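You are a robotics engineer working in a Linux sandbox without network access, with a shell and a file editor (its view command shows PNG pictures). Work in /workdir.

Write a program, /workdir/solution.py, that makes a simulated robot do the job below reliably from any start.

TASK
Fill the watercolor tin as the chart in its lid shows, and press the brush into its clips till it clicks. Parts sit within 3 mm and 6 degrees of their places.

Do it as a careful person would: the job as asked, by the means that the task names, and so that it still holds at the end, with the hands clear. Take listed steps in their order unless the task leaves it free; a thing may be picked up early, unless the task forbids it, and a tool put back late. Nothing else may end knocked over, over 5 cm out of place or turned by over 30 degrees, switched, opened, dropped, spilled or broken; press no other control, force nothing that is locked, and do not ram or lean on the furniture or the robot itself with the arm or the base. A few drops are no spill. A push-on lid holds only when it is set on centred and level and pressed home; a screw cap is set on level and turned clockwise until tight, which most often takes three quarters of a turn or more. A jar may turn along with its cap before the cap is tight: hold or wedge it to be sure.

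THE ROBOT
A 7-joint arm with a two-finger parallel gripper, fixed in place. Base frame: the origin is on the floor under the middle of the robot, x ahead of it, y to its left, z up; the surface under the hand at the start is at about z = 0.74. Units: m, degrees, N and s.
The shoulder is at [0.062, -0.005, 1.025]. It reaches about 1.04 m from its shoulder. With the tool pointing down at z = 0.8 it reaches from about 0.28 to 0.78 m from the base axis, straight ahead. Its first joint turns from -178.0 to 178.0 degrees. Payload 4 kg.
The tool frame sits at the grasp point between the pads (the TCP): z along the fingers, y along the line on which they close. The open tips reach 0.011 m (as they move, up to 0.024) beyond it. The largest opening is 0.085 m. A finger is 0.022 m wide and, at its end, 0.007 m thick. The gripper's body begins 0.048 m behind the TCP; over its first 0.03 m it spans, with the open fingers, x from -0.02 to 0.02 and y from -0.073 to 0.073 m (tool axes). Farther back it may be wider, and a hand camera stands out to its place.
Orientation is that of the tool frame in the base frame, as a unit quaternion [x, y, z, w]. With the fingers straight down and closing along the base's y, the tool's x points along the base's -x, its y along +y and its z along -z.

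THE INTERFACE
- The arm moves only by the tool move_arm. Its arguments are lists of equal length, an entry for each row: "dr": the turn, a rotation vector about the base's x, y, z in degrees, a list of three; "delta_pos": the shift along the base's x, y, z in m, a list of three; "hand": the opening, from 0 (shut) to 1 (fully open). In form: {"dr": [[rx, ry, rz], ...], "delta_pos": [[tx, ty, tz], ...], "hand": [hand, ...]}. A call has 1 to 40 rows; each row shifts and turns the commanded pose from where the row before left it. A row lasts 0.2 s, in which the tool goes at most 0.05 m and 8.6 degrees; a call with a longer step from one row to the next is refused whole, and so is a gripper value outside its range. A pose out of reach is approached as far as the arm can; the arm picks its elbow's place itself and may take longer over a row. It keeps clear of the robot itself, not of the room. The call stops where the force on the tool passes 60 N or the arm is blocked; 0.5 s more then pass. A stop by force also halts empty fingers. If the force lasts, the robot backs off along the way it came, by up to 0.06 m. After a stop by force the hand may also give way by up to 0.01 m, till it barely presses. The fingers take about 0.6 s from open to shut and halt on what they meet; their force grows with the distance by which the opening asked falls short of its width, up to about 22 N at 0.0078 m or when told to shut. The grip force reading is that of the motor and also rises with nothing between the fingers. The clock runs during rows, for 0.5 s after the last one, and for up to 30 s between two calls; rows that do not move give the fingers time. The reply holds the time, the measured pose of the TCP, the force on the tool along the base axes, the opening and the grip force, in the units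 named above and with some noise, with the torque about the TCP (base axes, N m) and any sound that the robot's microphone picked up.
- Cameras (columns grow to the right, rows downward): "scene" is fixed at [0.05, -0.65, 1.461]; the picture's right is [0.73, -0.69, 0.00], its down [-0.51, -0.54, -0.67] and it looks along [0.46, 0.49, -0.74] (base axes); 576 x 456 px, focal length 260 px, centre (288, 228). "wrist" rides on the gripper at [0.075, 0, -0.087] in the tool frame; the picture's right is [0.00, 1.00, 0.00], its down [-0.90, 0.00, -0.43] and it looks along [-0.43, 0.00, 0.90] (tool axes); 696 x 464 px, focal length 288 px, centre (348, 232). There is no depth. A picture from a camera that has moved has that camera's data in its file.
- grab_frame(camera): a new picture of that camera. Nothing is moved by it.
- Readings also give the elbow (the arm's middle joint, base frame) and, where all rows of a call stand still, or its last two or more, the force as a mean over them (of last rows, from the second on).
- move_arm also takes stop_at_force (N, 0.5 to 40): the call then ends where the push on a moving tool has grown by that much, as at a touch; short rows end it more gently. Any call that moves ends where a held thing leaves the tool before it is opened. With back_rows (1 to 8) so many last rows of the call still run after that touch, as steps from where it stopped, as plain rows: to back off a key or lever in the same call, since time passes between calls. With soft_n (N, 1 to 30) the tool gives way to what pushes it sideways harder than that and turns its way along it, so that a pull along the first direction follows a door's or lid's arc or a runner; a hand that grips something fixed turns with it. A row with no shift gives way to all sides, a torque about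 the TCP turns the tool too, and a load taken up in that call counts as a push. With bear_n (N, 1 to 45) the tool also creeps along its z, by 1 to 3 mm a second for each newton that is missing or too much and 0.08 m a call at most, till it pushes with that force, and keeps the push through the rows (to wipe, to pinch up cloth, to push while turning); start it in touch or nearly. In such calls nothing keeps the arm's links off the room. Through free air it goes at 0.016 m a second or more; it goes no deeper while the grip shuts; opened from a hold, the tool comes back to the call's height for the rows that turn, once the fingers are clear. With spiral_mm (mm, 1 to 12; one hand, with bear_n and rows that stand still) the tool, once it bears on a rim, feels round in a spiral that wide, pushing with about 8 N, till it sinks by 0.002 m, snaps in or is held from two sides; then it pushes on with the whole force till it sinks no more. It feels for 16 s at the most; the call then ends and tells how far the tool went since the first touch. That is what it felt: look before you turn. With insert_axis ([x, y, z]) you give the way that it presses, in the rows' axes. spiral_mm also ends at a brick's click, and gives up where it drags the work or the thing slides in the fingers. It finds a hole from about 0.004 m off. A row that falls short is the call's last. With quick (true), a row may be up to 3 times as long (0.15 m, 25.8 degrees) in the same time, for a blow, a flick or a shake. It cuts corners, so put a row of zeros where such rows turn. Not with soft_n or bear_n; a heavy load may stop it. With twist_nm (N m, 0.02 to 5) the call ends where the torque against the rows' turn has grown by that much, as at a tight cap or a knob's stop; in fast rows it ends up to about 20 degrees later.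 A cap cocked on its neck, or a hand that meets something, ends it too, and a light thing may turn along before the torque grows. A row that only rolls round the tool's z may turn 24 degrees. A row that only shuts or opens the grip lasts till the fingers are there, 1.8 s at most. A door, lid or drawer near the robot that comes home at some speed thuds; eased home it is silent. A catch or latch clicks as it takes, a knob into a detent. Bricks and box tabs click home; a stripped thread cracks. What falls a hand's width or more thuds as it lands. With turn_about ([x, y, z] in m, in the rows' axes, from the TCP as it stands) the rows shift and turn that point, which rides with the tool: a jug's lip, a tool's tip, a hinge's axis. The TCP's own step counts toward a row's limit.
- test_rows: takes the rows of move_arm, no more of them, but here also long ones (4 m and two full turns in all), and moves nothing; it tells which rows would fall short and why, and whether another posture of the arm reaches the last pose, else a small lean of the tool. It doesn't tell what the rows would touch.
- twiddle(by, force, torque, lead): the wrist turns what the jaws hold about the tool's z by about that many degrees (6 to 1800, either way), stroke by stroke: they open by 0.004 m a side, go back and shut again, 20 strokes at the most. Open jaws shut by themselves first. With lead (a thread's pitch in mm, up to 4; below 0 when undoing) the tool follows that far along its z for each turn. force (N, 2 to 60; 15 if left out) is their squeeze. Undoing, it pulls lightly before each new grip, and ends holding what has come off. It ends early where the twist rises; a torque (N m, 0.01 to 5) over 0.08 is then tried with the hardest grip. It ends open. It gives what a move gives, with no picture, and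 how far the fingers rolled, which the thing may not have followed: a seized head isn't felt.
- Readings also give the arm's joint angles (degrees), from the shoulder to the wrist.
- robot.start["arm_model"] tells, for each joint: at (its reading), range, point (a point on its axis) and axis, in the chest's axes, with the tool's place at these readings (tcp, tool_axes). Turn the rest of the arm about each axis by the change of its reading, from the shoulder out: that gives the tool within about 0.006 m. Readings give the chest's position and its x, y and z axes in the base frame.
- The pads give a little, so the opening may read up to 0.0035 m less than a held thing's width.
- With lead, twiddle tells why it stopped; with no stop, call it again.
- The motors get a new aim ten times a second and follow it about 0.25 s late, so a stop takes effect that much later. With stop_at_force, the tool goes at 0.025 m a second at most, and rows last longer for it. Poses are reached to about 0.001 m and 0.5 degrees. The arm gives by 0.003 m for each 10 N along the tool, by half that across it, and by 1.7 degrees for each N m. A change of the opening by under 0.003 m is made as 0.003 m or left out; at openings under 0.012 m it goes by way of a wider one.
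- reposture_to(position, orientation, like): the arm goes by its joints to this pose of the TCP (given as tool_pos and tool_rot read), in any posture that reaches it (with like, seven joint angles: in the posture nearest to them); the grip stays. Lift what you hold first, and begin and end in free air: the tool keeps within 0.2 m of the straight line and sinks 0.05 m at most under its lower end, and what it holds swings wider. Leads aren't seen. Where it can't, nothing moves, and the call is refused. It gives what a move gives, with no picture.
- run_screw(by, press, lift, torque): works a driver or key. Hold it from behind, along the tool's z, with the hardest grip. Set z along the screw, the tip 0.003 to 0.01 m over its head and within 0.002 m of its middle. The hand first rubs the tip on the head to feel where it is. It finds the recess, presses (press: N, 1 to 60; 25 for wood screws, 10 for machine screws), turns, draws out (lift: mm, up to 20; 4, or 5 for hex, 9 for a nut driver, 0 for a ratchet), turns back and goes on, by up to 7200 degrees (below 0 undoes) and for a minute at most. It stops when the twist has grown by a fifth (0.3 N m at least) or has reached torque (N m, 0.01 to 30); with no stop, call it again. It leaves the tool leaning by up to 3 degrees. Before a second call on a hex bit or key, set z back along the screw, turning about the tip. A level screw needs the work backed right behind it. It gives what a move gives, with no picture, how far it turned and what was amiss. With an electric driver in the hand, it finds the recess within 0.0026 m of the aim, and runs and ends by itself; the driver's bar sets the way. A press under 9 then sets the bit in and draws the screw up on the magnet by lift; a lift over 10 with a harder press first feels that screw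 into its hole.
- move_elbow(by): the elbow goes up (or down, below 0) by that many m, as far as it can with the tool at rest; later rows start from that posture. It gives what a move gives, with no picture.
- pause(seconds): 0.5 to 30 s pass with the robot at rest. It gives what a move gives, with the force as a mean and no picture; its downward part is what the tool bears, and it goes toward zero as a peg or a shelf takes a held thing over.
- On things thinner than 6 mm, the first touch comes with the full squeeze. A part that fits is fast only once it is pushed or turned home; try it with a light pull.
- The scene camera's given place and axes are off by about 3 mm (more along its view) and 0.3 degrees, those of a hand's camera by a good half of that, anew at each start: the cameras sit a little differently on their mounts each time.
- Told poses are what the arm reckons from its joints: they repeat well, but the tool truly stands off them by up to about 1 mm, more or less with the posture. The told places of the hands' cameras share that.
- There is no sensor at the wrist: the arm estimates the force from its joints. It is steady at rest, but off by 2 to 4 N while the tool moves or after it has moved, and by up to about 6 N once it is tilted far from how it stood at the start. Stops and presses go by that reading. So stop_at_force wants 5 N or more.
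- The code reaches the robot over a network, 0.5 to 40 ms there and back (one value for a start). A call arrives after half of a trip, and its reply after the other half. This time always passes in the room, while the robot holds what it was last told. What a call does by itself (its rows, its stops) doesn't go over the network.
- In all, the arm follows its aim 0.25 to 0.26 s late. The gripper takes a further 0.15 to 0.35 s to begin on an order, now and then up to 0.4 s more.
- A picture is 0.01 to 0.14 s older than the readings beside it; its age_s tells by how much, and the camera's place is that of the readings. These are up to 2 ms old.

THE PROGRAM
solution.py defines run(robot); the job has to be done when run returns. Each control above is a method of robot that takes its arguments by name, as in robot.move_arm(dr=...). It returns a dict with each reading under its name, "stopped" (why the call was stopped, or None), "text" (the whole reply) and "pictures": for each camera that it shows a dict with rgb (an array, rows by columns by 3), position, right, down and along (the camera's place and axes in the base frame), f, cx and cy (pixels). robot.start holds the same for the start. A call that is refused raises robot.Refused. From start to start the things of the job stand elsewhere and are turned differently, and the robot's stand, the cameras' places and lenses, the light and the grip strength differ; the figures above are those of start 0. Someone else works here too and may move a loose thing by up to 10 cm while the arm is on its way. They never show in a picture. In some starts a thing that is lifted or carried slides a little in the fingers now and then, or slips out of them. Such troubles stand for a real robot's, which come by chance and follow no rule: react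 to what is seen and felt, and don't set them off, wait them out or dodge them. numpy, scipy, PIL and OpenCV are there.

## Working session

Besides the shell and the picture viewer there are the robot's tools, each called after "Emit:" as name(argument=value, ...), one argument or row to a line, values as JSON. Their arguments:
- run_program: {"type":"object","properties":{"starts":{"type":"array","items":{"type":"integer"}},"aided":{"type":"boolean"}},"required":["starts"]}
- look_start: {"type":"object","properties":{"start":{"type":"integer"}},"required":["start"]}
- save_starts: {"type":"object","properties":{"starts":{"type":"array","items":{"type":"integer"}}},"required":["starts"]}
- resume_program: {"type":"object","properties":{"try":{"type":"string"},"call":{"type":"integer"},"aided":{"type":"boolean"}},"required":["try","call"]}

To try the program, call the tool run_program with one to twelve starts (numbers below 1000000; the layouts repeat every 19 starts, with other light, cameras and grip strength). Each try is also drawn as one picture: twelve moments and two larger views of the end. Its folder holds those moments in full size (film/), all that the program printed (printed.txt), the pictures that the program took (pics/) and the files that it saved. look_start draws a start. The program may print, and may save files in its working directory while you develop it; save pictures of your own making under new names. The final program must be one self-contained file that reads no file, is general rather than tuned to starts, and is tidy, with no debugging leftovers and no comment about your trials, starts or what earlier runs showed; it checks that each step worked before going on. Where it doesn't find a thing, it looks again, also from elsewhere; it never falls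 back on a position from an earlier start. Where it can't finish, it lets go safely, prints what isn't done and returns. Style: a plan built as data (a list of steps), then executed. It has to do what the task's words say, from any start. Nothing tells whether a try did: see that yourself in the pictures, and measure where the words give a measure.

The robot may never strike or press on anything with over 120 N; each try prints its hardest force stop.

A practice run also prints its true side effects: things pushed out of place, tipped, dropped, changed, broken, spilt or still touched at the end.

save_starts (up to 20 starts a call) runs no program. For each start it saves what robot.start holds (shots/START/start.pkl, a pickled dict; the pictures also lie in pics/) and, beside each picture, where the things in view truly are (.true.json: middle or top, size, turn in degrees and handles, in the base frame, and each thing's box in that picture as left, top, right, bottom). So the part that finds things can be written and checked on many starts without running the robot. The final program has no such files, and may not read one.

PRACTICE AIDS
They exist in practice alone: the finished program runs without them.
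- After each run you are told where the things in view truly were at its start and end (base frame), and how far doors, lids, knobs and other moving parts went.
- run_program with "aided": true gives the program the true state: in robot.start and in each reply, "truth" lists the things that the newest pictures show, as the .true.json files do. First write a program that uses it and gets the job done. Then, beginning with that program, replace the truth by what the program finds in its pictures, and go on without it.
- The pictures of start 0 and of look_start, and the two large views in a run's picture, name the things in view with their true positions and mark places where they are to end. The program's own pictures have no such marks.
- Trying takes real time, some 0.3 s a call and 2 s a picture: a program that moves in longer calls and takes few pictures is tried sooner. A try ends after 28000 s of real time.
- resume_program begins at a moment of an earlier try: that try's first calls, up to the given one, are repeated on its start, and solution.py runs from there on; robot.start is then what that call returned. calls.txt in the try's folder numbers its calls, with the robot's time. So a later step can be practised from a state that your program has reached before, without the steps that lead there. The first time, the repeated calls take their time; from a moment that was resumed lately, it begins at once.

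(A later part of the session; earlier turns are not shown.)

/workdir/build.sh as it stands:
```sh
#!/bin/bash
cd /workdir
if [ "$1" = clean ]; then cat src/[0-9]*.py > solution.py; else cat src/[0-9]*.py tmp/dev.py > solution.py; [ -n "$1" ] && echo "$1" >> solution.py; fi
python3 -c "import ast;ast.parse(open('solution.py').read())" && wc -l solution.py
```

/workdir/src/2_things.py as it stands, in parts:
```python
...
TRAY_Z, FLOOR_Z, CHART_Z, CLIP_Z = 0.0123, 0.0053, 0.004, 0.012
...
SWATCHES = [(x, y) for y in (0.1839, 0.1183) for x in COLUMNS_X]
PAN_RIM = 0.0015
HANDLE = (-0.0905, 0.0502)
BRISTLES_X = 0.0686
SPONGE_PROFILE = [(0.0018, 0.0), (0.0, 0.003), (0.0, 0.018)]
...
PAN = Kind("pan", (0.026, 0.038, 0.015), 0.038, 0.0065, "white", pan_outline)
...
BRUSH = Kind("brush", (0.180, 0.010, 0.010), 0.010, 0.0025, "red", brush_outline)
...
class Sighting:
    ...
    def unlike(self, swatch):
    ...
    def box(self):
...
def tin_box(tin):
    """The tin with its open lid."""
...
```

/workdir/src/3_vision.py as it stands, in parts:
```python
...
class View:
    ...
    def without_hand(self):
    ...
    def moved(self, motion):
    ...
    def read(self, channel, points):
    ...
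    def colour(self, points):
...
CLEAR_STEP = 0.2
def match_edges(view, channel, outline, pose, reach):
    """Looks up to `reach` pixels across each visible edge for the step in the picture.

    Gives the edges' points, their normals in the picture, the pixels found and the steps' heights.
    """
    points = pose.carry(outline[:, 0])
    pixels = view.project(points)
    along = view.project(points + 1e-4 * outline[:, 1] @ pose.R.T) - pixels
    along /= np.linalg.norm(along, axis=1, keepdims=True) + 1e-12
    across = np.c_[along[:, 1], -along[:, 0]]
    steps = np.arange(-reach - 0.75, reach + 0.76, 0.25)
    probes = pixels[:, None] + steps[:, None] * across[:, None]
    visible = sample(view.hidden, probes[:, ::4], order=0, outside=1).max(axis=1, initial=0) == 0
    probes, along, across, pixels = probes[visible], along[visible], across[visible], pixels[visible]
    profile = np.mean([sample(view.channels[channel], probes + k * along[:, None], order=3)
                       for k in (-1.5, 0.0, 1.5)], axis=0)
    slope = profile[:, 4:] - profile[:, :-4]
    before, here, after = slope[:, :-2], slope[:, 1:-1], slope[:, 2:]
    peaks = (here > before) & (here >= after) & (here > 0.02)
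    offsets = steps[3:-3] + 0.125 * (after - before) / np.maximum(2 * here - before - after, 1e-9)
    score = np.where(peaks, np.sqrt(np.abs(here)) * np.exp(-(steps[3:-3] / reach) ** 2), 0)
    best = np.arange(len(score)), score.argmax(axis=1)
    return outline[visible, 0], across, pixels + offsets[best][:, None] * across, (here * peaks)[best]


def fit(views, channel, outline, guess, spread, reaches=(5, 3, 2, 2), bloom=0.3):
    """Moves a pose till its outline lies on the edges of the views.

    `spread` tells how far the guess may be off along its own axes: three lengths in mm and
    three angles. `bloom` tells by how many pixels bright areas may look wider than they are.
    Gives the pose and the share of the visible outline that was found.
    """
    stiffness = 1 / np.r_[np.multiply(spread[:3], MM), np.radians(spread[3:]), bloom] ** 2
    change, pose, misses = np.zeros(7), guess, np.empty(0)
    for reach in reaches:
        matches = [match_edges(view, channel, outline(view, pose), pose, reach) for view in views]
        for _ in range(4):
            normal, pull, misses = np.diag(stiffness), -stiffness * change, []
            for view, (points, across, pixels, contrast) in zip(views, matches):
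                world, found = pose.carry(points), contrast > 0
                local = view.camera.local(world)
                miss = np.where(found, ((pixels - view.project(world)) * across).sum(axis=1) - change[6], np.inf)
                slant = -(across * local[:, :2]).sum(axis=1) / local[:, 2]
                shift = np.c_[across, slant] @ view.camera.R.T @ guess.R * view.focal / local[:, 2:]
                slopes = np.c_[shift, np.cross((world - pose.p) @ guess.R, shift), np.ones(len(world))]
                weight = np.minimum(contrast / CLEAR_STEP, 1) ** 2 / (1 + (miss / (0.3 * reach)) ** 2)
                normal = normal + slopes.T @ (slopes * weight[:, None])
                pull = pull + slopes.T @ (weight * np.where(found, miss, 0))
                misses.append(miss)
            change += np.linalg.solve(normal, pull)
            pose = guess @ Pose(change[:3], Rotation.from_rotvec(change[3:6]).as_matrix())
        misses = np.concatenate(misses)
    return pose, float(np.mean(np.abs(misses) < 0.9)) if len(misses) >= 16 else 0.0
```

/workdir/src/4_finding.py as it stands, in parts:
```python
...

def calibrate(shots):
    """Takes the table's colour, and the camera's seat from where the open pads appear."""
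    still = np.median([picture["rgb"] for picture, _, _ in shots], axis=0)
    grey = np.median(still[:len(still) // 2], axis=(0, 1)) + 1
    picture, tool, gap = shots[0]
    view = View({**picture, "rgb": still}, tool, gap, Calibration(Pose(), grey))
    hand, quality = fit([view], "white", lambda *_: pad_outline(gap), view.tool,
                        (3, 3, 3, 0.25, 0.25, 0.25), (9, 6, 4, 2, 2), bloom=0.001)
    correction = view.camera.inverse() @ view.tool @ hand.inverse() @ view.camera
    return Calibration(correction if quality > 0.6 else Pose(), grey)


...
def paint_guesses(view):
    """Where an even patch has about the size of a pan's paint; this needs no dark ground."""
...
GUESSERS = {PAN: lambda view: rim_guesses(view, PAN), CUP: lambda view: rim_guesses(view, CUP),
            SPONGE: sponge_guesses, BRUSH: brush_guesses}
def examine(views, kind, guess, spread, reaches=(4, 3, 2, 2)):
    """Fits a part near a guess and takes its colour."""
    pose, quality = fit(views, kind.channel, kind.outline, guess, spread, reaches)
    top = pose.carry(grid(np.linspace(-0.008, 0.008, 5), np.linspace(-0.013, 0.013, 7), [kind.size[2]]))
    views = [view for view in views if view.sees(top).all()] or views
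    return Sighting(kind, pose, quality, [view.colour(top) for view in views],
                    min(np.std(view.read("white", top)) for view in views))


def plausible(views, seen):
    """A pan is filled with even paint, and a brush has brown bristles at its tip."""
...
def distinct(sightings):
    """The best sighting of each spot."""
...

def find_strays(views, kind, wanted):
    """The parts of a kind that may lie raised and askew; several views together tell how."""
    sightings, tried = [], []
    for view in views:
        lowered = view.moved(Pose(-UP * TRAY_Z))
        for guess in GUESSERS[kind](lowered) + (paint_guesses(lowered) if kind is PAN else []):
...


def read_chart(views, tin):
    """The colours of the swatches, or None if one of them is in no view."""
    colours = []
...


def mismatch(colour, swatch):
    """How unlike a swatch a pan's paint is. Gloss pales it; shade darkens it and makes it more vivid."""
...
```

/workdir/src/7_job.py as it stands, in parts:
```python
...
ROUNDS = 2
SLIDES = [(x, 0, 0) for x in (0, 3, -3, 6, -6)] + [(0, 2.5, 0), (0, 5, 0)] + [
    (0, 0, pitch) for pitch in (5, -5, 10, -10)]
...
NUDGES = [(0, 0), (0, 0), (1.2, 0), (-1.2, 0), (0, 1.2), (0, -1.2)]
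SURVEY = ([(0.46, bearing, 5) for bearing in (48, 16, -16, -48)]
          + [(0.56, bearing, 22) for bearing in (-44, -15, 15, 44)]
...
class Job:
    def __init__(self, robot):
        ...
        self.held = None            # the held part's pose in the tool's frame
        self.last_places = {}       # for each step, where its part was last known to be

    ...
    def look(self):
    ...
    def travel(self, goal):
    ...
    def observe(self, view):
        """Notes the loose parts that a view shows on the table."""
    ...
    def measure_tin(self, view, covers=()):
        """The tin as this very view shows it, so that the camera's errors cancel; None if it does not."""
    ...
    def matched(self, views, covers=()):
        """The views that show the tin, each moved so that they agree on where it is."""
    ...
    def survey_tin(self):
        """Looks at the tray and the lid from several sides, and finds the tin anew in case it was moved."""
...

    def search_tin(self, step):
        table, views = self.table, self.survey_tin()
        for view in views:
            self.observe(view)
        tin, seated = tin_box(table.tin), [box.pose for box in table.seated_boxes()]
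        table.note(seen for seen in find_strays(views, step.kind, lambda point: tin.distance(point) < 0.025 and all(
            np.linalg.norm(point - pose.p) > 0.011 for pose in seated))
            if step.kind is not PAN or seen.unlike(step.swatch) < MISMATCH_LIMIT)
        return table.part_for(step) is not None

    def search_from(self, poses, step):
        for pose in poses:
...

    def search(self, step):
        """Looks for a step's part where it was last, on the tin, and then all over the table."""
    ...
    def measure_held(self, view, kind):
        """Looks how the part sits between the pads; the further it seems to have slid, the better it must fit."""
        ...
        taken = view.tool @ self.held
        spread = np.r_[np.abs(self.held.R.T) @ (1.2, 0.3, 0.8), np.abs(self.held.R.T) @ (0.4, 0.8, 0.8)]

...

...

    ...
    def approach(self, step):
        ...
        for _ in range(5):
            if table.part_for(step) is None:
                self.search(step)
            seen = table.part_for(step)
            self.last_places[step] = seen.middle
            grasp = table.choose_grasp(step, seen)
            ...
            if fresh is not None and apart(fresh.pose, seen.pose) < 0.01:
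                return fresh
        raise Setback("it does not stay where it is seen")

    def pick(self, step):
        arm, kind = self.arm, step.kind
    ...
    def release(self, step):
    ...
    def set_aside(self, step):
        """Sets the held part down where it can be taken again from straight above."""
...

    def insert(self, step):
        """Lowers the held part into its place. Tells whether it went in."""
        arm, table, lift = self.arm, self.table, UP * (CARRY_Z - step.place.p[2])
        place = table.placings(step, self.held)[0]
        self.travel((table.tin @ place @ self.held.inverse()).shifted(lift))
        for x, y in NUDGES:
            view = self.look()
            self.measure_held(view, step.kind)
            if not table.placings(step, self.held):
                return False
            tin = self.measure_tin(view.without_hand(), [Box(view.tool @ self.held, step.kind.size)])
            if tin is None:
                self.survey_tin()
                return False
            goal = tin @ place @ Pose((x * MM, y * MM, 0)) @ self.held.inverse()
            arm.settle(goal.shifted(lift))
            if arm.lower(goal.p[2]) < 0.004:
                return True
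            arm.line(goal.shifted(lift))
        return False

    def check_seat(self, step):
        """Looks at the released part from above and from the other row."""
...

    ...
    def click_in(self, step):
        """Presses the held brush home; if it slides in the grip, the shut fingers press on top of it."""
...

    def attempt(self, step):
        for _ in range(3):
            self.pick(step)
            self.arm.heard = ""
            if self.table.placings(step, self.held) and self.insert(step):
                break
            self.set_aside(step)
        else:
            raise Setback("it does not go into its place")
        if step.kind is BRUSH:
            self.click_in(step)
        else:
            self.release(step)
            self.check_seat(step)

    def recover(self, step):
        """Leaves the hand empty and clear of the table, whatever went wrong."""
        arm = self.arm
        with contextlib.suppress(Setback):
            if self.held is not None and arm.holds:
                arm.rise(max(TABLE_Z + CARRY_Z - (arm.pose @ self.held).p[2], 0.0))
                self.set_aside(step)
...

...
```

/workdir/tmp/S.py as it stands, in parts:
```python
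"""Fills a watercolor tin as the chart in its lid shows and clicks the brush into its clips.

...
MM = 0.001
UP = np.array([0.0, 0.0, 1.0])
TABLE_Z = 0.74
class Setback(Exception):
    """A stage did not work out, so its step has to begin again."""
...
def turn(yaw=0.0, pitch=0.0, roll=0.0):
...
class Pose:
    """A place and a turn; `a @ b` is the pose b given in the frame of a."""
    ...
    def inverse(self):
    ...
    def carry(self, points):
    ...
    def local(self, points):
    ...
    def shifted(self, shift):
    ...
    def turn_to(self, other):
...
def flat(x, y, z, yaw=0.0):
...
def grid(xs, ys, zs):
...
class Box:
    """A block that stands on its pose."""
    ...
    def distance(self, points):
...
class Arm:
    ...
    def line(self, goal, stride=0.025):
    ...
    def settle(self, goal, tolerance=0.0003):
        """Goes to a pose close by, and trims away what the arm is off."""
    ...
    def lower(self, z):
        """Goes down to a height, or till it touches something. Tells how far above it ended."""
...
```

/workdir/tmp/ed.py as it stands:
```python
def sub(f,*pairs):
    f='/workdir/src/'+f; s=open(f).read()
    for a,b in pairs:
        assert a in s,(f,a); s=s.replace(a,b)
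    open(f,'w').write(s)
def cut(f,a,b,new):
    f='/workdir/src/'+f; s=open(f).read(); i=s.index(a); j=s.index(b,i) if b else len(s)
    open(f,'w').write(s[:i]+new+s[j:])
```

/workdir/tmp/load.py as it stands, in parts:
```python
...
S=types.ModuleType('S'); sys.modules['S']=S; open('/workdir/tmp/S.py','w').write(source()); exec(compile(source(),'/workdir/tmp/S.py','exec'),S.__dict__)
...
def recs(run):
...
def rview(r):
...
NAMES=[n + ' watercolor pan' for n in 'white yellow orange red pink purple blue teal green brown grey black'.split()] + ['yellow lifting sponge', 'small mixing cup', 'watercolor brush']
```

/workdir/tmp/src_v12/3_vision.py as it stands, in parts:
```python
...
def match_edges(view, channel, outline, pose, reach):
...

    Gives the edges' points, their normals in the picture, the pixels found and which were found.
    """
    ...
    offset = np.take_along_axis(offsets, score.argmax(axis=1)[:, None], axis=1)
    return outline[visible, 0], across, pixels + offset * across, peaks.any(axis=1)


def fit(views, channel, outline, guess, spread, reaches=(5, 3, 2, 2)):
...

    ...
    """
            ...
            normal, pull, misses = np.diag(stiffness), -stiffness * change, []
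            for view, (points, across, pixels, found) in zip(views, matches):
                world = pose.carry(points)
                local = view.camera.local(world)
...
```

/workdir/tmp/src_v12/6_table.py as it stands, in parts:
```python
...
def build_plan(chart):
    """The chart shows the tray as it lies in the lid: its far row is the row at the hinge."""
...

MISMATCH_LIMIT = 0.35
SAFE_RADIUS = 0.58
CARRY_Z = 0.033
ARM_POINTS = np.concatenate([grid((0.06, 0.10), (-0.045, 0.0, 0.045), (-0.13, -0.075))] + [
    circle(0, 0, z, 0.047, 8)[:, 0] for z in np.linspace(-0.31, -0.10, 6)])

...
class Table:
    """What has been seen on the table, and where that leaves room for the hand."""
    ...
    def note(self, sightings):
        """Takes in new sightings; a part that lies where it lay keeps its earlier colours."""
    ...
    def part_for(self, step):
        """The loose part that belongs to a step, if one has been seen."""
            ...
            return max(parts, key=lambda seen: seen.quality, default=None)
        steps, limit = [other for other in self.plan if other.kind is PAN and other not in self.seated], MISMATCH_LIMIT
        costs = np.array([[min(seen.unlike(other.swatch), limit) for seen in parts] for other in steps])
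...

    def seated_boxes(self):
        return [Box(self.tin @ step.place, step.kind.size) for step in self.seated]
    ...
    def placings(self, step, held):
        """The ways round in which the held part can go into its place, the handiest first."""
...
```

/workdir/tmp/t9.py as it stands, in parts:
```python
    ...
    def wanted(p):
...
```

```bash
cd /workdir && python3 - <<'E'
import sys,re; sys.path.insert(0,'tmp')
from ed import *
s=open('src/3_vision.py').read(); open('src/3_vision.py','w').write(re.sub(r"CLEAR_STEP = \S+\n\n\n","",s))
sub('3_vision.py',("(here * peaks)[best]","peaks.any(axis=1)"),
("the pixels found and the steps' heights.","the pixels found and which were found."),
("pixels, contrast) in zip","pixels, found) in zip"),
("world, found = pose.carry(points), contrast > 0","world = pose.carry(points)"),
("np.minimum(contrast / CLEAR_STEP, 1) ** 2 / (1","1 / (1"))
cut('7_job.py','SLIDES =','SURVEY =','''# In mm: how the tin may have been pushed, and the offsets tried when a part lands on its well's rim.
PUSHES = [(0, 0), (5, 0), (-5, 0), (0, 5), (0, -5)]
NUDGES = [(0, 0), (-1.3, 0), (1.3, 0), (0, 1.3), (0, -1.3), (-2.6, 0), (2.6, 0)]
# How a held part may have slid: mm along the pads, mm along the fingers, and degrees between the pads.
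SLIDES = ([(x, 0, 0) for x in (0, 3, -3, 6, -6)] + [(0, z, 0) for z in (2.5, -2.5, 5)]
          + [(0, 0, pitch) for pitch in (5, -5, 10, -10)])
''')
sub('7_job.py',("(1.2, 0.3, 0.8)","(1.2, 0.3, 1.1)"),
("""        self.last_places = {} ""","""        self.trim = np.zeros(3)     # the offset, in the hand's level axes, with which parts go in best
        self.last_places = {} """),
("""            if table.part_for(step) is None:
                self.search(step)
            seen = table.part_for(step)
""","""            lost = table.part_for(step) is None
            if lost:
                self.search(step)
            seen = table.part_for(step)
"""),
("""                return fresh
""","""                return fresh
            if fresh is None and lost:
                return seen
"""))
cut('7_job.py','    def insert(','    def check_seat','''    def insert(self, step):
        """Lowers the held part into its place. Tells whether it went in."""
        arm, table, lift = self.arm, self.table, UP * (CARRY_Z - step.place.p[2])
        place = table.placings(step, self.held)[0]
        self.travel((table.tin @ place @ self.held.inverse()).shifted(lift))
        for x, y in NUDGES:
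            view = self.look()
            self.measure_held(view, step.kind)
            tin = self.measure_tin(view.without_hand(), [Box(view.tool @ self.held, step.kind.size)])
            if tin is None or not table.placings(step, self.held):
                break
            table.tin, nudge = flat(*tin.p[:2], TABLE_Z, tin.yaw), np.array([x, y, 0]) * MM
            goal = (tin @ place @ self.held.inverse()).shifted(turn(arm.pose.yaw) @ (self.trim + nudge))
            arm.settle(goal.shifted(lift))
            if arm.lower(goal.p[2]) < 0.003:
                self.trim = np.clip(self.trim + nudge / 2, -0.8 * MM, 0.8 * MM)
                return True
            arm.line(goal.shifted(lift))
        return False

''')
cut('7_job.py','    def attempt(','    def recover','''    def attempt(self, step):
        """Takes the step's part, anew from above if the first grip will not do, and puts it in its place."""
        for _ in range(3):
            self.pick(step)
            if self.table.placings(step, self.held):
                break
            self.set_aside(step)
        else:
            raise Setback("no grip on it fits its place")
        self.arm.heard = ""
        if not self.insert(step):
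            self.set_aside(step)
            self.survey_tin()
            raise Setback("it does not go into its place")
        if step.kind is BRUSH:
            self.click_in(step)
        else:
            self.release(step)
            self.check_seat(step)

''')
cut('7_job.py','    def search_tin(','    def search_from','''    def search_tin(self, step):
        table, views = self.table, self.survey_tin()
        for view in views:
            self.observe(view)
        tin, seated = tin_box(table.tin), [box.pose.p for box in table.seated_boxes()]
        strays = find_strays(views, step.kind, step.swatch, lambda point: tin.distance(point) < 0.025 and all(
            np.linalg.norm(point - place) > 0.011 for place in seated))
        table.note(seen for seen in strays if seen.stray)
        return table.part_for(step) is not None

''')
cut('4_finding.py','def find_strays','def read_chart','''def find_strays(views, kind, swatch, wanted):
    """The parts of a kind and colour that may lie raised and askew; several views together tell how."""
    sightings, tried = [], []
    for view in views:
        lowered = view.moved(Pose(-UP * TRAY_Z))
        for guess in GUESSERS[kind](lowered) + (paint_guesses(lowered) if kind is PAN else []):
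            guess = guess.shifted(UP * TRAY_Z)
            if kind is PAN and mismatch(view.colour(guess.carry(PAINT)), swatch) > MISMATCH_LIMIT:
                continue
            ray = view.camera.p - guess.carry((0, 0, kind.size[2]))
            for rise in (-0.008, 0.0, 0.008):
                start = guess.shifted(ray * rise / ray[2])
                if wanted(start.p) and all(np.linalg.norm(start.p - other.p) > 0.003
                                           or np.linalg.norm(start.turn_to(other)) > 8 for other in tried):
                    tried.append(start)
                    sightings.append(examine(views, kind, start, (4, 4, 4, 10, 10, 10), (7, 5, 4, 3, 2, 2)))
    return distinct([replace(seen, stray=seen.pose.p[2] > TABLE_Z + 0.0025) for seen in sightings
                     if seen.quality > 0.6 and plausible(views, seen) and wanted(seen.pose.p)
                     and seen.pose.p[2] > TABLE_Z - 0.003])


''')
sub('4_finding.py',("    top = pose.carry(grid(np.linspace(-0.008, 0.008, 5), np.linspace(-0.013, 0.013, 7), [kind.size[2]]))\n","    top = pose.carry(PAINT)\n"),
("0.003\n\n\ndef calibrate","0.003\nMISMATCH_LIMIT = 0.35\n\n\ndef calibrate"))
sub('2_things.py',("PAN_RIM = 0.0015\n","PAN_RIM = 0.0015\nPAINT = grid(np.linspace(-0.008, 0.008, 5), np.linspace(-0.013, 0.013, 7), [0.015])\n"))
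sub('6_table.py',("MISMATCH_LIMIT = 0.35\n",""))
cut('6_table.py','        steps, limit = [other','    def seated_boxes','''        steps = [other for other in self.plan if other.kind is PAN]
        costs = np.array([[seen.unlike(other.swatch) for seen in parts] for other in steps])
        costs[costs > costs.min(axis=0) + 0.15] = MISMATCH_LIMIT
        costs[[other in self.seated for other in steps]] = MISMATCH_LIMIT
        for row, column in zip(*linear_sum_assignment(np.minimum(costs, MISMATCH_LIMIT))):
            if steps[row] is step and costs[row, column] < MISMATCH_LIMIT:
                return parts[column]
        return None

''')
E
cd tmp; cat > t28.py <<'E'
from load import *
import sys,os,time,itertools
from multiprocessing import Pool
class J(S.Job):
    def __init__(s): pass
def work(a):
    run,tag=a; R=[r for r in recs(run) if r['tag']==tag]
    if len(R)<6: return
    r=R[-1]; name=r['name']; tr={}
    for x in R: tr.update(x['truth'] or {})
    if name not in tr or 'watercolor tin' not in tr: return
    plan=S.build_plan(r['chart']); step=plan[NAMES.index(name)]; t=tr[name]; tt=tr['watercolor tin']
    j=J(); j.table=tb=S.Table(S.flat(*tt['centre'][:2],.74,tt['yaw']),None,plan); tb.seated=[plan[i] for i in r['seated'] if plan[i] is not step]
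    views=j.matched([rview(x).without_hand() for x in R]); tin=S.tin_box(tb.tin); seated=[b.pose.p for b in tb.seated_boxes()]
    t0=time.process_time()
    F=S.find_strays(views,step.kind,step.swatch,lambda p: tin.distance(p)<0.025 and all(np.linalg.norm(p-q)>0.011 for q in seated))
    loc=tb.tin.local(t['centre'])*1000
    return f"{run[4:]} {tag} {name[:9]} v{len(views)} true {loc.round()} tilt {t['tilt']} cpu {time.process_time()-t0:.0f} | "+' ; '.join(f"err {1000*np.linalg.norm(s.middle-t['centre']):.1f} t{s.pose.tilt:.0f} q{s.quality:.2f} m{s.unlike(step.swatch) if step.kind is S.PAN else 0:.2f} {'S' if s.stray else 'T'}" for s in F)
J_=[]
for run in sys.argv[1:]:
    R=recs(run); seen=set()
    for tag,g in itertools.groupby(R,key=lambda r:r['tag']):
        g=list(g); tr={}
        for x in g: tr.update(x['truth'] or {})
        t=tr.get(g[0]['name']); tt=tr.get('watercolor tin')
        if not tag.startswith('tin') or not t or not tt: continue
        key=(g[0]['name'],tuple(np.round(np.array(t['centre'])/0.004)))
        if key in seen or S.tin_box(S.flat(*tt['centre'][:2],.74,tt['yaw'])).distance(np.array(t['centre']))>0.03: continue
        seen.add(key); J_.append((run,tag))
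for o in Pool(2).imap(work,J_):
    if o: print(o)
E
time python3 t28.py 011_start20 011_start25 012_start28
```

```text
start20 tin14 white wat v6 true [-107.  110.   16.] tilt 90 cpu 29 | err 261.9 t13 q0.64 m0.18 T
start20 tin28 yellow wa v6 true [-74. 177.  10.] tilt 0 cpu 3 | err 1.9 t3 q0.79 m0.05 S
start20 tin40 orange wa v6 true [18. 49. 22.] tilt 90 cpu 3 | 
start20 tin59 red water v6 true [-13.  40.  13.] tilt 0 cpu 3 | err 1.6 t1 q1.00 m0.12 S
start20 tin69 pink wate v6 true [14. 28. 26.] tilt 22 cpu 12 | err 2.5 t21 q0.95 m0.07 S ; err 27.9 t22 q0.77 m0.61 S ; err 92.8 t24 q0.60 m0.33 T
start20 tin82 purple wa v6 true [81. 39. 24.] tilt 90 cpu 2 | 
start20 tin790 teal wate v6 true [-81. 101.  22.] tilt 90 cpu 2 | 
start20 tin802 teal wate v6 true [-80. 101.  22.] tilt 90 cpu 2 | 
start20 tin808 teal wate v6 true [-80. 102.  22.] tilt 90 cpu 2 | 
start20 tin820 green wat v6 true [-40. -51.  19.] tilt 0 cpu 7 | err 1.4 t1 q0.99 m0.03 S
start20 tin829 brown wat v6 true [ 58. -41.  13.] tilt 0 cpu 9 | err 0.8 t1 q1.00 m0.06 S
start20 tin845 watercolo v6 true [-42.  13.  17.] tilt 45 cpu 1 | err 0.8 t3 q0.98 m0.00 S
start25 tin14 white wat v6 true [ 42. 146.  10.] tilt 0 cpu 23 | err 2.0 t2 q0.81 m0.01 S ; err 198.0 t11 q0.67 m0.10 T ; err 187.4 t13 q0.60 m0.14 T
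start25 tin29 yellow wa v6 true [-111.   49.   28.] tilt 0 cpu 5 | err 2.3 t1 q0.89 m0.04 S
start25 tin39 orange wa v6 true [-38.  44.  19.] tilt 0 cpu 5 | err 1.7 t1 q0.96 m0.03 S
start25 tin98 pink wate v6 true [32. 48. 19.] tilt 1 cpu 18 | err 1.9 t2 q0.94 m0.03 S ; err 117.3 t17 q0.70 m0.26 T
start25 tin108 purple wa v6 true [108.  46.  19.] tilt 18 cpu 3 | err 1.6 t19 q0.95 m0.02 S
start25 tin118 blue wate v6 true [-108.  -62.   20.] tilt 5 cpu 3 | err 2.0 t5 q1.00 m0.03 S
start25 tin225 green wat v6 true [-19. -38.  19.] tilt 5 cpu 4 | err 1.3 t5 q1.00 m0.03 S
start25 tin235 brown wat v6 true [-71. 134.  10.] tilt 0 cpu 6 | err 1.6 t1 q0.86 m0.02 S
start25 tin249 black wat v6 true [ 95. -45.  19.] tilt 0 cpu 5 | err 1.8 t1 q0.99 m0.02 S
start25 tin351 yellow li v6 true [ 87. 140.  12.] tilt 0 cpu 3 | err 0.9 t5 q0.81 m0.00 S
start25 tin360 yellow li v6 true [111. -40.  17.] tilt 8 cpu 1 | err 0.6 t13 q0.89 m0.00 S
start25 tin370 small mix v6 true [111.  42.  14.] tilt 0 cpu 11 | err 1.4 t1 q0.98 m0.00 S
start25 tin404 red water v6 true [-11.  41.  18.] tilt 90 cpu 3 | 
start25 tin418 green wat v6 true [ 58. -42.  13.] tilt 0 cpu 4 | err 0.9 t1 q1.00 m0.04 S
start25 tin424 green wat v6 true [ 57. -41.  13.] tilt 0 cpu 3 | err 0.8 t1 q1.00 m0.03 S
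start25 tin615 green wat v6 true [ 56. -41.  13.] tilt 0 cpu 3 | err 1.0 t1 q1.00 m0.03 S
start25 tin765 yellow li v6 true [111. -41.  14.] tilt 0 cpu 1 | err 3.9 t10 q0.87 m0.00 S
start25 tin775 watercolo v6 true [-41.   4.  19.] tilt 76 cpu 1 | err 1.6 t3 q0.97 m0.00 S
start25 tin782 watercolo v6 true [-31.  -1.  17.] tilt 76 cpu 1 | err 1.7 t7 q0.95 m0.00 S
start25 tin837 green wat v6 true [ 56. -41.  13.] tilt 0 cpu 6 | err 1.4 t1 q1.00 m0.02 S
start25 tin859 yellow li v6 true [111. -40.  17.] tilt 8 cpu 1 | err 1.0 t11 q0.83 m0.00 S
start28 tin87 teal wate v6 true [-166.  124.    7.] tilt 0 cpu 3 | err 2.1 t1 q0.99 m0.03 T
start28 tin149 small mix v6 true [111.  40.  14.] tilt 0 cpu 13 | err 1.1 t1 q0.90 m0.00 S
start28 tin177 teal wate v6 true [-83. -41.  13.] tilt 0 cpu 4 | err 1.0 t2 q1.00 m0.03 S
start28 tin185 watercolo v6 true [-30.   1.  17.] tilt 13 cpu 1 | err 2.0 t4 q0.96 m0.00 S
real	2m5.345s
user	3m56.924s
sys	0m3.251s
```

```bash
cd /workdir && python3 - <<'E'
import sys,re; sys.path.insert(0,'tmp')
from ed import *
cut('4_finding.py','    return distinct([replace(seen, stray=','def read_chart','''    return [seen for seen in sightings if seen.quality > 0.68 and plausible(views, seen) and wanted(seen.pose.p)
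            and seen.pose.p[2] > TABLE_Z - 0.002 and (kind is not PAN or seen.unlike(swatch) < MISMATCH_LIMIT)]


''')
sub('7_job.py',("""        table.note(seen for seen in strays if seen.stray)
""","""        best = max(strays, key=lambda seen: seen.quality, default=None)
        if best is not None and best.pose.p[2] > TABLE_Z + 0.0015:
            table.note([replace(best, stray=True)])
"""))
E
./build.sh
```

```text
1512 solution.py
```

Emit:
run_program(
  starts=[23,26,27,28,29,31,32,33],
  aided=true,
)

```text
start 23: the program ran to its end; ended at 560 s after 430 calls; force stops 0; side effects: none; picture: runs/013_start23/film.png
truly, at the start (base frame, m): watercolor tin middle [0.61, 0.247, 0.75], turned -88.0 degrees; teal watercolor pan middle [0.698, 0.599, 0.747], turned 180.0 degrees; red watercolor pan middle [0.521, 0.508, 0.747], turned -33.0 degrees; black watercolor pan middle [0.402, 0.357, 0.747], turned -28.0 degrees; yellow watercolor pan middle [0.693, 0.47, 0.747], turned 167.0 degrees; pink watercolor pan middle [0.439, 0.253, 0.747], turned -90.0 degrees; brown watercolor pan middle [0.585, 0.468, 0.747], turned 115.0 degrees; green watercolor pan middle [0.414, 0.173, 0.747], turned -19.0 degrees; white watercolor pan middle [0.811, 0.093, 0.747], turned -81.0 degrees; purple watercolor pan middle [0.497, -0.153, 0.747], turned -120.0 degrees; orange watercolor pan middle [0.463, 0.093, 0.747], turned -65.0 degrees; grey watercolor pan middle [0.572, -0.042, 0.747], turned 78.0 degrees; blue watercolor pan middle [0.616, -0.259, 0.747], turned 126.0 degrees; small mixing cup middle [0.561, 0.022, 0.749], turned 24.0 degrees; yellow lifting sponge middle [0.628, 0.705, 0.749], turned -100.0 degrees; watercolor brush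 middle [0.763, -0.051, 0.754], turned -120.0 degrees
truly, at the end (base frame, m): watercolor tin middle [0.613, 0.246, 0.75], turned -89.0 degrees; teal watercolor pan middle [0.57, 0.328, 0.753], turned -89.0 degrees; red watercolor pan middle [0.654, 0.26, 0.753], turned 91.0 degrees; black watercolor pan middle [0.573, 0.188, 0.753], turned 91.0 degrees; yellow watercolor pan middle [0.653, 0.329, 0.753], turned -89.0 degrees; pink watercolor pan middle [0.655, 0.224, 0.753], turned -89.0 degrees; brown watercolor pan middle [0.572, 0.258, 0.753], turned 91.0 degrees; green watercolor pan middle [0.571, 0.293, 0.753], turned 91.0 degrees; white watercolor pan middle [0.652, 0.364, 0.753], turned -88.0 degrees; purple watercolor pan middle [0.655, 0.189, 0.753], turned -89.0 degrees; orange watercolor pan middle [0.653, 0.294, 0.753], turned 91.0 degrees; grey watercolor pan middle [0.573, 0.223, 0.753], turned 91.0 degrees; blue watercolor pan middle [0.57, 0.363, 0.753], turned -89.0 degrees; small mixing cup middle [0.656, 0.135, 0.754], turned 114.0 degrees; yellow lifting sponge middle [0.574, 0.134, 0.754], turned -89.0 degrees; watercolor brush middle [0.613, 0.276, 0.757], turned -89.0 degrees
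truly, parts that move: watercolor tin lid turns from 0 (shut) to 180 (open) degrees: 180 at the start, 166.8 to 180 on the way, 180 at the end

start 26: the program ran to its end; ended at 492 s after 395 calls; force stops 0; side effects: none; picture: runs/013_start26/film.png
truly, at the start (base frame, m): watercolor tin middle [0.587, 0.114, 0.75], turned -172.0 degrees; teal watercolor pan middle [0.596, 0.255, 0.747], turned 106.0 degrees; red watercolor pan middle [0.428, 0.262, 0.747], turned -36.0 degrees; black watercolor pan middle [0.64, 0.411, 0.747], turned 148.0 degrees; yellow watercolor pan middle [0.817, 0.174, 0.747], turned 106.0 degrees; pink watercolor pan middle [0.689, 0.264, 0.747], turned -38.0 degrees; brown watercolor pan middle [0.558, 0.354, 0.747], turned -30.0 degrees; green watercolor pan middle [0.528, -0.243, 0.747], turned 13.0 degrees; white watercolor pan middle [0.91, -0.207, 0.747], turned 4.0 degrees; purple watercolor pan middle [0.61, -0.278, 0.747], turned 88.0 degrees; orange watercolor pan middle [0.625, -0.167, 0.747], turned 85.0 degrees; grey watercolor pan middle [0.78, -0.355, 0.747], turned -137.0 degrees; blue watercolor pan middle [0.612, -0.229, 0.747], turned -84.0 degrees; small mixing cup middle [0.818, -0.027, 0.749], turned -60.0 degrees; yellow lifting sponge middle [0.641, 0.329, 0.749], turned 130.0 degrees; watercolor brush middle [0.755, -0.2, 0.754], turned -76.0 degrees
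truly, at the end (base frame, m): watercolor tin middle [0.587, 0.113, 0.75], turned -172.0 degrees; teal watercolor pan middle [0.664, 0.165, 0.753], turned 8.0 degrees; red watercolor pan middle [0.605, 0.075, 0.753], turned 8.0 degrees; black watercolor pan middle [0.525, 0.146, 0.753], turned -172.0 degrees; yellow watercolor pan middle [0.675, 0.085, 0.753], turned -172.0 degrees; pink watercolor pan middle [0.571, 0.07, 0.753], turned 8.0 degrees; brown watercolor pan middle [0.594, 0.156, 0.753], turned 8.0 degrees; green watercolor pan middle [0.629, 0.16, 0.753], turned 8.0 degrees; white watercolor pan middle [0.709, 0.089, 0.753], turned 8.0 degrees; purple watercolor pan middle [0.536, 0.065, 0.753], turned -172.0 degrees; orange watercolor pan middle [0.64, 0.08, 0.753], turned -172.0 degrees; grey watercolor pan middle [0.56, 0.151, 0.753], turned -172.0 degrees; blue watercolor pan middle [0.698, 0.17, 0.753], turned 8.0 degrees; small mixing cup middle [0.482, 0.058, 0.754], turned -52.0 degrees; yellow lifting sponge middle [0.471, 0.139, 0.754], turned -171.0 degrees; watercolor brush middle [0.617, 0.118, 0.757], turned -172.0 degrees

start 27: the program ran to its end; ended at 468 s after 368 calls; force stops 0; side effects: none; picture: runs/013_start27/film.png
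truly, at the start (base frame, m): watercolor tin middle [0.631, 0.09, 0.75], turned -101.0 degrees; teal watercolor pan middle [0.566, 0.335, 0.747], turned -88.0 degrees; red watercolor pan middle [0.488, 0.184, 0.747], turned -33.0 degrees; black watercolor pan middle [0.682, 0.301, 0.747], turned -46.0 degrees; yellow watercolor pan middle [0.352, 0.367, 0.747], turned -145.0 degrees; pink watercolor pan middle [0.626, 0.426, 0.747], turned 143.0 degrees; brown watercolor pan middle [0.49, 0.252, 0.747], turned -162.0 degrees; green watercolor pan middle [0.656, -0.102, 0.747], turned 80.0 degrees; white watercolor pan middle [0.464, -0.332, 0.747], turned -119.0 degrees; purple watercolor pan middle [0.45, -0.125, 0.747], turned 139.0 degrees; orange watercolor pan middle [0.605, -0.32, 0.747], turned -139.0 degrees; grey watercolor pan middle [0.518, -0.433, 0.747], turned -22.0 degrees; blue watercolor pan middle [0.578, -0.235, 0.747], turned 47.0 degrees; small mixing cup middle [0.529, -0.137, 0.749], turned 113.0 degrees; yellow lifting sponge middle [0.556, 0.532, 0.749], turned 147.0 degrees; watercolor brush middle [0.704, -0.245, 0.754], turned -75.0 degrees
truly, at the end (base frame, m): watercolor tin middle [0.631, 0.09, 0.75], turned -101.0 degrees; teal watercolor pan middle [0.606, 0.179, 0.753], turned -100.0 degrees; red watercolor pan middle [0.674, 0.096, 0.753], turned 79.0 degrees; black watercolor pan middle [0.58, 0.042, 0.753], turned 79.0 degrees; yellow watercolor pan middle [0.687, 0.164, 0.753], turned -101.0 degrees; pink watercolor pan middle [0.667, 0.061, 0.753], turned -101.0 degrees; brown watercolor pan middle [0.593, 0.111, 0.753], turned -101.0 degrees; green watercolor pan middle [0.599, 0.145, 0.753], turned 80.0 degrees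; white watercolor pan middle [0.693, 0.199, 0.753], turned 80.0 degrees; purple watercolor pan middle [0.661, 0.026, 0.753], turned -101.0 degrees; orange watercolor pan middle [0.68, 0.129, 0.753], turned -101.0 degrees; grey watercolor pan middle [0.586, 0.076, 0.753], turned 79.0 degrees; blue watercolor pan middle [0.613, 0.214, 0.753], turned 80.0 degrees; small mixing cup middle [0.65, -0.027, 0.754], turned -152.0 degrees; yellow lifting sponge middle [0.571, -0.011, 0.754], turned -101.0 degrees; watercolor brush middle [0.637, 0.12, 0.757], turned -101.0 degrees

start 28: the program ran to its end; ended at 518 s after 401 calls; force stops 0; side effects: none; picture: runs/013_start28/film.png
truly, at the start (base frame, m): watercolor tin middle [0.597, 0.169, 0.75], turned -90.0 degrees; teal watercolor pan middle [0.721, 0.336, 0.747], turned -164.0 degrees; red watercolor pan middle [0.471, 0.142, 0.747], turned 80.0 degrees; black watercolor pan middle [0.622, 0.382, 0.747], turned -113.0 degrees; yellow watercolor pan middle [0.389, 0.451, 0.747], turned 6.0 degrees; pink watercolor pan middle [0.413, 0.377, 0.747], turned 24.0 degrees; brown watercolor pan middle [0.478, 0.47, 0.747], turned 162.0 degrees; green watercolor pan middle [0.731, -0.299, 0.747], turned 63.0 degrees; white watercolor pan middle [0.554, -0.133, 0.747], turned 78.0 degrees; purple watercolor pan middle [0.936, 0.005, 0.747], turned -169.0 degrees; orange watercolor pan middle [0.379, 0.022, 0.747], turned 96.0 degrees; grey watercolor pan middle [0.62, -0.036, 0.747], turned -117.0 degrees; blue watercolor pan middle [0.61, -0.178, 0.747], turned -179.0 degrees; small mixing cup middle [0.458, -0.232, 0.749], turned 133.0 degrees; yellow lifting sponge middle [0.677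, 0.654, 0.749], turned -59.0 degrees; watercolor brush middle [0.725, -0.124, 0.754], turned -87.0 degrees
truly, at the end (base frame, m): watercolor tin middle [0.597, 0.169, 0.75], turned -90.0 degrees; teal watercolor pan middle [0.556, 0.251, 0.753], turned -90.0 degrees; red watercolor pan middle [0.638, 0.181, 0.753], turned 89.0 degrees; black watercolor pan middle [0.556, 0.112, 0.753], turned -90.0 degrees; yellow watercolor pan middle [0.638, 0.251, 0.753], turned 90.0 degrees; pink watercolor pan middle [0.637, 0.146, 0.753], turned 89.0 degrees; brown watercolor pan middle [0.556, 0.182, 0.753], turned -90.0 degrees; green watercolor pan middle [0.556, 0.217, 0.753], turned 90.0 degrees; white watercolor pan middle [0.639, 0.286, 0.753], turned -90.0 degrees; purple watercolor pan middle [0.638, 0.112, 0.753], turned -90.0 degrees; orange watercolor pan middle [0.638, 0.216, 0.753], turned -90.0 degrees; grey watercolor pan middle [0.556, 0.147, 0.753], turned -91.0 degrees; blue watercolor pan middle [0.556, 0.286, 0.753], turned -90.0 degrees; small mixing cup middle [0.638, 0.057, 0.754], turned -105.0 degrees; yellow lifting sponge middle [0.556, 0.059, 0.757], turned -90.0 degrees; watercolor brush middle [0.597, 0.199, 0.757], turned -90.0 degrees

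start 29: the program ran to its end; ended at 525 s after 413 calls; force stops 0; side effects: none; picture: runs/013_start29/film.png
truly, at the start (base frame, m): watercolor tin middle [0.588, -0.054, 0.75], turned -87.0 degrees; teal watercolor pan middle [0.464, 0.152, 0.747], turned -78.0 degrees; red watercolor pan middle [0.512, 0.372, 0.747], turned 172.0 degrees; black watercolor pan middle [0.671, 0.266, 0.747], turned 174.0 degrees; yellow watercolor pan middle [0.703, 0.173, 0.747], turned -7.0 degrees; pink watercolor pan middle [0.451, 0.251, 0.747], turned 55.0 degrees; brown watercolor pan middle [0.559, 0.269, 0.747], turned -156.0 degrees; green watercolor pan middle [0.836, -0.259, 0.747], turned -39.0 degrees; white watercolor pan middle [0.468, -0.11, 0.747], turned -14.0 degrees; purple watercolor pan middle [0.632, -0.355, 0.747], turned 119.0 degrees; orange watercolor pan middle [0.436, -0.175, 0.747], turned 137.0 degrees; grey watercolor pan middle [0.393, -0.305, 0.747], turned -162.0 degrees; blue watercolor pan middle [0.44, -0.55, 0.747], turned -65.0 degrees; small mixing cup middle [0.489, -0.434, 0.749], turned -58.0 degrees; yellow lifting sponge middle [0.558, 0.2, 0.749], turned -113.0 degrees; watercolor brush middle [0.71, -0.365, 0.754], turned -98.0 degrees
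truly, at the end (base frame, m): watercolor tin middle [0.588, -0.054, 0.75], turned -87.0 degrees; teal watercolor pan middle [0.542, 0.026, 0.753], turned -86.0 degrees; red watercolor pan middle [0.628, -0.039, 0.753], turned 94.0 degrees; black watercolor pan middle [0.55, -0.113, 0.753], turned -86.0 degrees; yellow watercolor pan middle [0.624, 0.032, 0.753], turned 93.0 degrees; pink watercolor pan middle [0.63, -0.074, 0.753], turned -86.0 degrees; brown watercolor pan middle [0.546, -0.044, 0.753], turned 93.0 degrees; green watercolor pan middle [0.544, -0.009, 0.753], turned -87.0 degrees; white watercolor pan middle [0.622, 0.066, 0.753], turned 93.0 degrees; purple watercolor pan middle [0.632, -0.108, 0.753], turned 93.0 degrees; orange watercolor pan middle [0.626, -0.004, 0.753], turned 94.0 degrees; grey watercolor pan middle [0.549, -0.078, 0.753], turned 93.0 degrees; blue watercolor pan middle [0.539, 0.062, 0.753], turned 93.0 degrees; small mixing cup middle [0.636, -0.162, 0.754], turned -103.0 degrees; yellow lifting sponge middle [0.553, -0.167, 0.754], turned 93.0 degrees; watercolor brush middle [0.586, -0.024, 0.757], turned -87.0 degrees

start 31: the program ran to its end; ended at 534 s after 423 calls; force stops 0; side effects: none; picture: runs/013_start31/film.png
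truly, at the start (base frame, m): watercolor tin middle [0.454, -0.069, 0.75], turned 150.0 degrees; teal watercolor pan middle [0.71, 0.286, 0.747], turned -148.0 degrees; red watercolor pan middle [0.491, 0.268, 0.747], turned -112.0 degrees; black watercolor pan middle [0.763, 0.071, 0.747], turned 31.0 degrees; yellow watercolor pan middle [0.587, 0.172, 0.747], turned -86.0 degrees; pink watercolor pan middle [0.416, 0.234, 0.747], turned -111.0 degrees; brown watercolor pan middle [0.496, 0.34, 0.747], turned -70.0 degrees; green watercolor pan middle [0.622, -0.349, 0.747], turned -178.0 degrees; white watercolor pan middle [0.622, -0.482, 0.747], turned 5.0 degrees; purple watercolor pan middle [0.742, -0.099, 0.747], turned 130.0 degrees; orange watercolor pan middle [0.801, -0.239, 0.747], turned 77.0 degrees; grey watercolor pan middle [0.574, -0.24, 0.747], turned -7.0 degrees; blue watercolor pan middle [0.456, -0.489, 0.747], turned -176.0 degrees; small mixing cup middle [0.732, -0.496, 0.749], turned 161.0 degrees; yellow lifting sponge middle [0.668, 0.228, 0.749], turned -174.0 degrees; watercolor brush middle [0.699, -0.294, 0.754], turned -79.0 degrees
truly, at the end (base frame, m): watercolor tin middle [0.454, -0.069, 0.75], turned 150.0 degrees; teal watercolor pan middle [0.547, -0.075, 0.753], turned 150.0 degrees; red watercolor pan middle [0.445, -0.111, 0.753], turned 150.0 degrees; black watercolor pan middle [0.425, -0.006, 0.753], turned -30.0 degrees; yellow watercolor pan middle [0.506, -0.146, 0.753], turned 150.0 degrees; pink watercolor pan middle [0.415, -0.094, 0.753], turned 150.0 degrees; brown watercolor pan middle [0.486, -0.04, 0.753], turned 151.0 degrees; green watercolor pan middle [0.516, -0.058, 0.753], turned 150.0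 degrees; white watercolor pan middle [0.536, -0.163, 0.753], turned -30.0 degrees; purple watercolor pan middle [0.384, -0.076, 0.753], turned 150.0 degrees; orange watercolor pan middle [0.476, -0.129, 0.753], turned -30.0 degrees; grey watercolor pan middle [0.456, -0.023, 0.753], turned -30.0 degrees; blue watercolor pan middle [0.577, -0.092, 0.753], turned 150.0 degrees; small mixing cup middle [0.338, -0.05, 0.754], turned 164.0 degrees; yellow lifting sponge middle [0.379, 0.021, 0.754], turned 151.0 degrees; watercolor brush middle [0.48, -0.084, 0.757], turned 150.0 degrees
truly, parts that move: watercolor tin lid turns from 0 (shut) to 180 (open) degrees: 180 at the start, 180 to 180 on the way, 180 at the end

start 32: the program ran to its end; ended at 535 s after 414 calls; force stops 0; side effects: none; picture: runs/013_start32/film.png
truly, at the start (base frame, m): watercolor tin middle [0.613, 0.101, 0.75], turned -83.0 degrees; teal watercolor pan middle [0.393, 0.201, 0.747], turned 178.0 degrees; red watercolor pan middle [0.445, 0.433, 0.747], turned 76.0 degrees; black watercolor pan middle [0.649, 0.387, 0.747], turned -52.0 degrees; yellow watercolor pan middle [0.412, 0.372, 0.747], turned 105.0 degrees; pink watercolor pan middle [0.574, 0.423, 0.747], turned 101.0 degrees; brown watercolor pan middle [0.689, 0.328, 0.747], turned 5.0 degrees; green watercolor pan middle [0.394, -0.156, 0.747], turned 58.0 degrees; white watercolor pan middle [0.646, -0.331, 0.747], turned 5.0 degrees; purple watercolor pan middle [0.44, 0.002, 0.747], turned 54.0 degrees; orange watercolor pan middle [0.529, -0.337, 0.747], turned -178.0 degrees; grey watercolor pan middle [0.681, -0.112, 0.747], turned -73.0 degrees; blue watercolor pan middle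 [0.813, -0.076, 0.747], turned 78.0 degrees; small mixing cup middle [0.732, -0.389, 0.749], turned -167.0 degrees; yellow lifting sponge middle [0.644, 0.462, 0.749], turned -41.0 degrees; watercolor brush middle [0.607, -0.19, 0.754], turned -107.0 degrees
truly, at the end (base frame, m): watercolor tin middle [0.613, 0.1, 0.75], turned -83.0 degrees; teal watercolor pan middle [0.562, 0.177, 0.753], turned -83.0 degrees; red watercolor pan middle [0.652, 0.118, 0.753], turned 97.0 degrees; black watercolor pan middle [0.579, 0.039, 0.753], turned 97.0 degrees; yellow watercolor pan middle [0.643, 0.188, 0.753], turned 98.0 degrees; pink watercolor pan middle [0.657, 0.083, 0.753], turned 97.0 degrees; brown watercolor pan middle [0.571, 0.108, 0.753], turned 97.0 degrees; green watercolor pan middle [0.566, 0.143, 0.753], turned 97.0 degrees; white watercolor pan middle [0.639, 0.223, 0.753], turned 97.0 degrees; purple watercolor pan middle [0.661, 0.05, 0.753], turned -83.0 degrees; orange watercolor pan middle [0.648, 0.153, 0.753], turned -83.0 degrees; grey watercolor pan middle [0.575, 0.073, 0.753], turned 97.0 degrees; blue watercolor pan middle [0.558, 0.212, 0.753], turned 97.0 degrees; small mixing cup middle [0.668, -0.004, 0.754], turned 139.0 degrees; yellow lifting sponge middle [0.634, 0.453, 0.749], turned -43.0 degrees; watercolor brush middle [0.609, 0.13, 0.757], turned -83.0 degrees

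start 33: the program ran to its end; ended at 539 s after 417 calls; force stops 0; side effects: none; picture: runs/013_start33/film.png
truly, at the start (base frame, m): watercolor tin middle [0.585, 0.2, 0.75], turned -90.0 degrees; teal watercolor pan middle [0.694, 0.462, 0.747], turned 176.0 degrees; red watercolor pan middle [0.571, 0.598, 0.747], turned 49.0 degrees; black watercolor pan middle [0.531, 0.477, 0.747], turned 30.0 degrees; yellow watercolor pan middle [0.713, 0.557, 0.747], turned 145.0 degrees; pink watercolor pan middle [0.479, 0.345, 0.747], turned 4.0 degrees; brown watercolor pan middle [0.419, 0.331, 0.747], turned 146.0 degrees; green watercolor pan middle [0.469, 0.097, 0.747], turned 30.0 degrees; white watercolor pan middle [0.566, -0.225, 0.747], turned -27.0 degrees; purple watercolor pan middle [0.49, -0.006, 0.747], turned -112.0 degrees; orange watercolor pan middle [0.747, -0.016, 0.747], turned 99.0 degrees; grey watercolor pan middle [0.597, -0.146, 0.747], turned 12.0 degrees; blue watercolor pan middle [0.438, -0.096, 0.747], turned 143.0 degrees; small mixing cup middle [0.512, -0.097, 0.749], turned 14.0 degrees; yellow lifting sponge middle [0.659, 0.638, 0.749], turned -98.0 degrees; watercolor brush middle [0.724, -0.15, 0.754], turned -96.0 degrees
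truly, at the end (base frame, m): watercolor tin middle [0.585, 0.2, 0.75], turned -90.0 degrees; teal watercolor pan middle [0.544, 0.283, 0.753], turned -90.0 degrees; red watercolor pan middle [0.626, 0.213, 0.753], turned 90.0 degrees; black watercolor pan middle [0.544, 0.143, 0.753], turned 90.0 degrees; yellow watercolor pan middle [0.627, 0.283, 0.753], turned -90.0 degrees; pink watercolor pan middle [0.626, 0.178, 0.753], turned 90.0 degrees; brown watercolor pan middle [0.544, 0.213, 0.753], turned -90.0 degrees; green watercolor pan middle [0.544, 0.248, 0.753], turned 90.0 degrees; white watercolor pan middle [0.626, 0.318, 0.753], turned 90.0 degrees; purple watercolor pan middle [0.626, 0.143, 0.753], turned -90.0 degrees; orange watercolor pan middle [0.626, 0.248, 0.753], turned -90.0 degrees; grey watercolor pan middle [0.544, 0.178, 0.753], turned 90.0 degrees; blue watercolor pan middle [0.544, 0.318, 0.753], turned -90.0 degrees; small mixing cup middle [0.627, 0.089, 0.754], turned 119.0 degrees; yellow lifting sponge middle [0.544, 0.089, 0.754], turned -90.0 degrees; watercolor brush middle [0.585, 0.23, 0.757], turned -90.0 degrees
```

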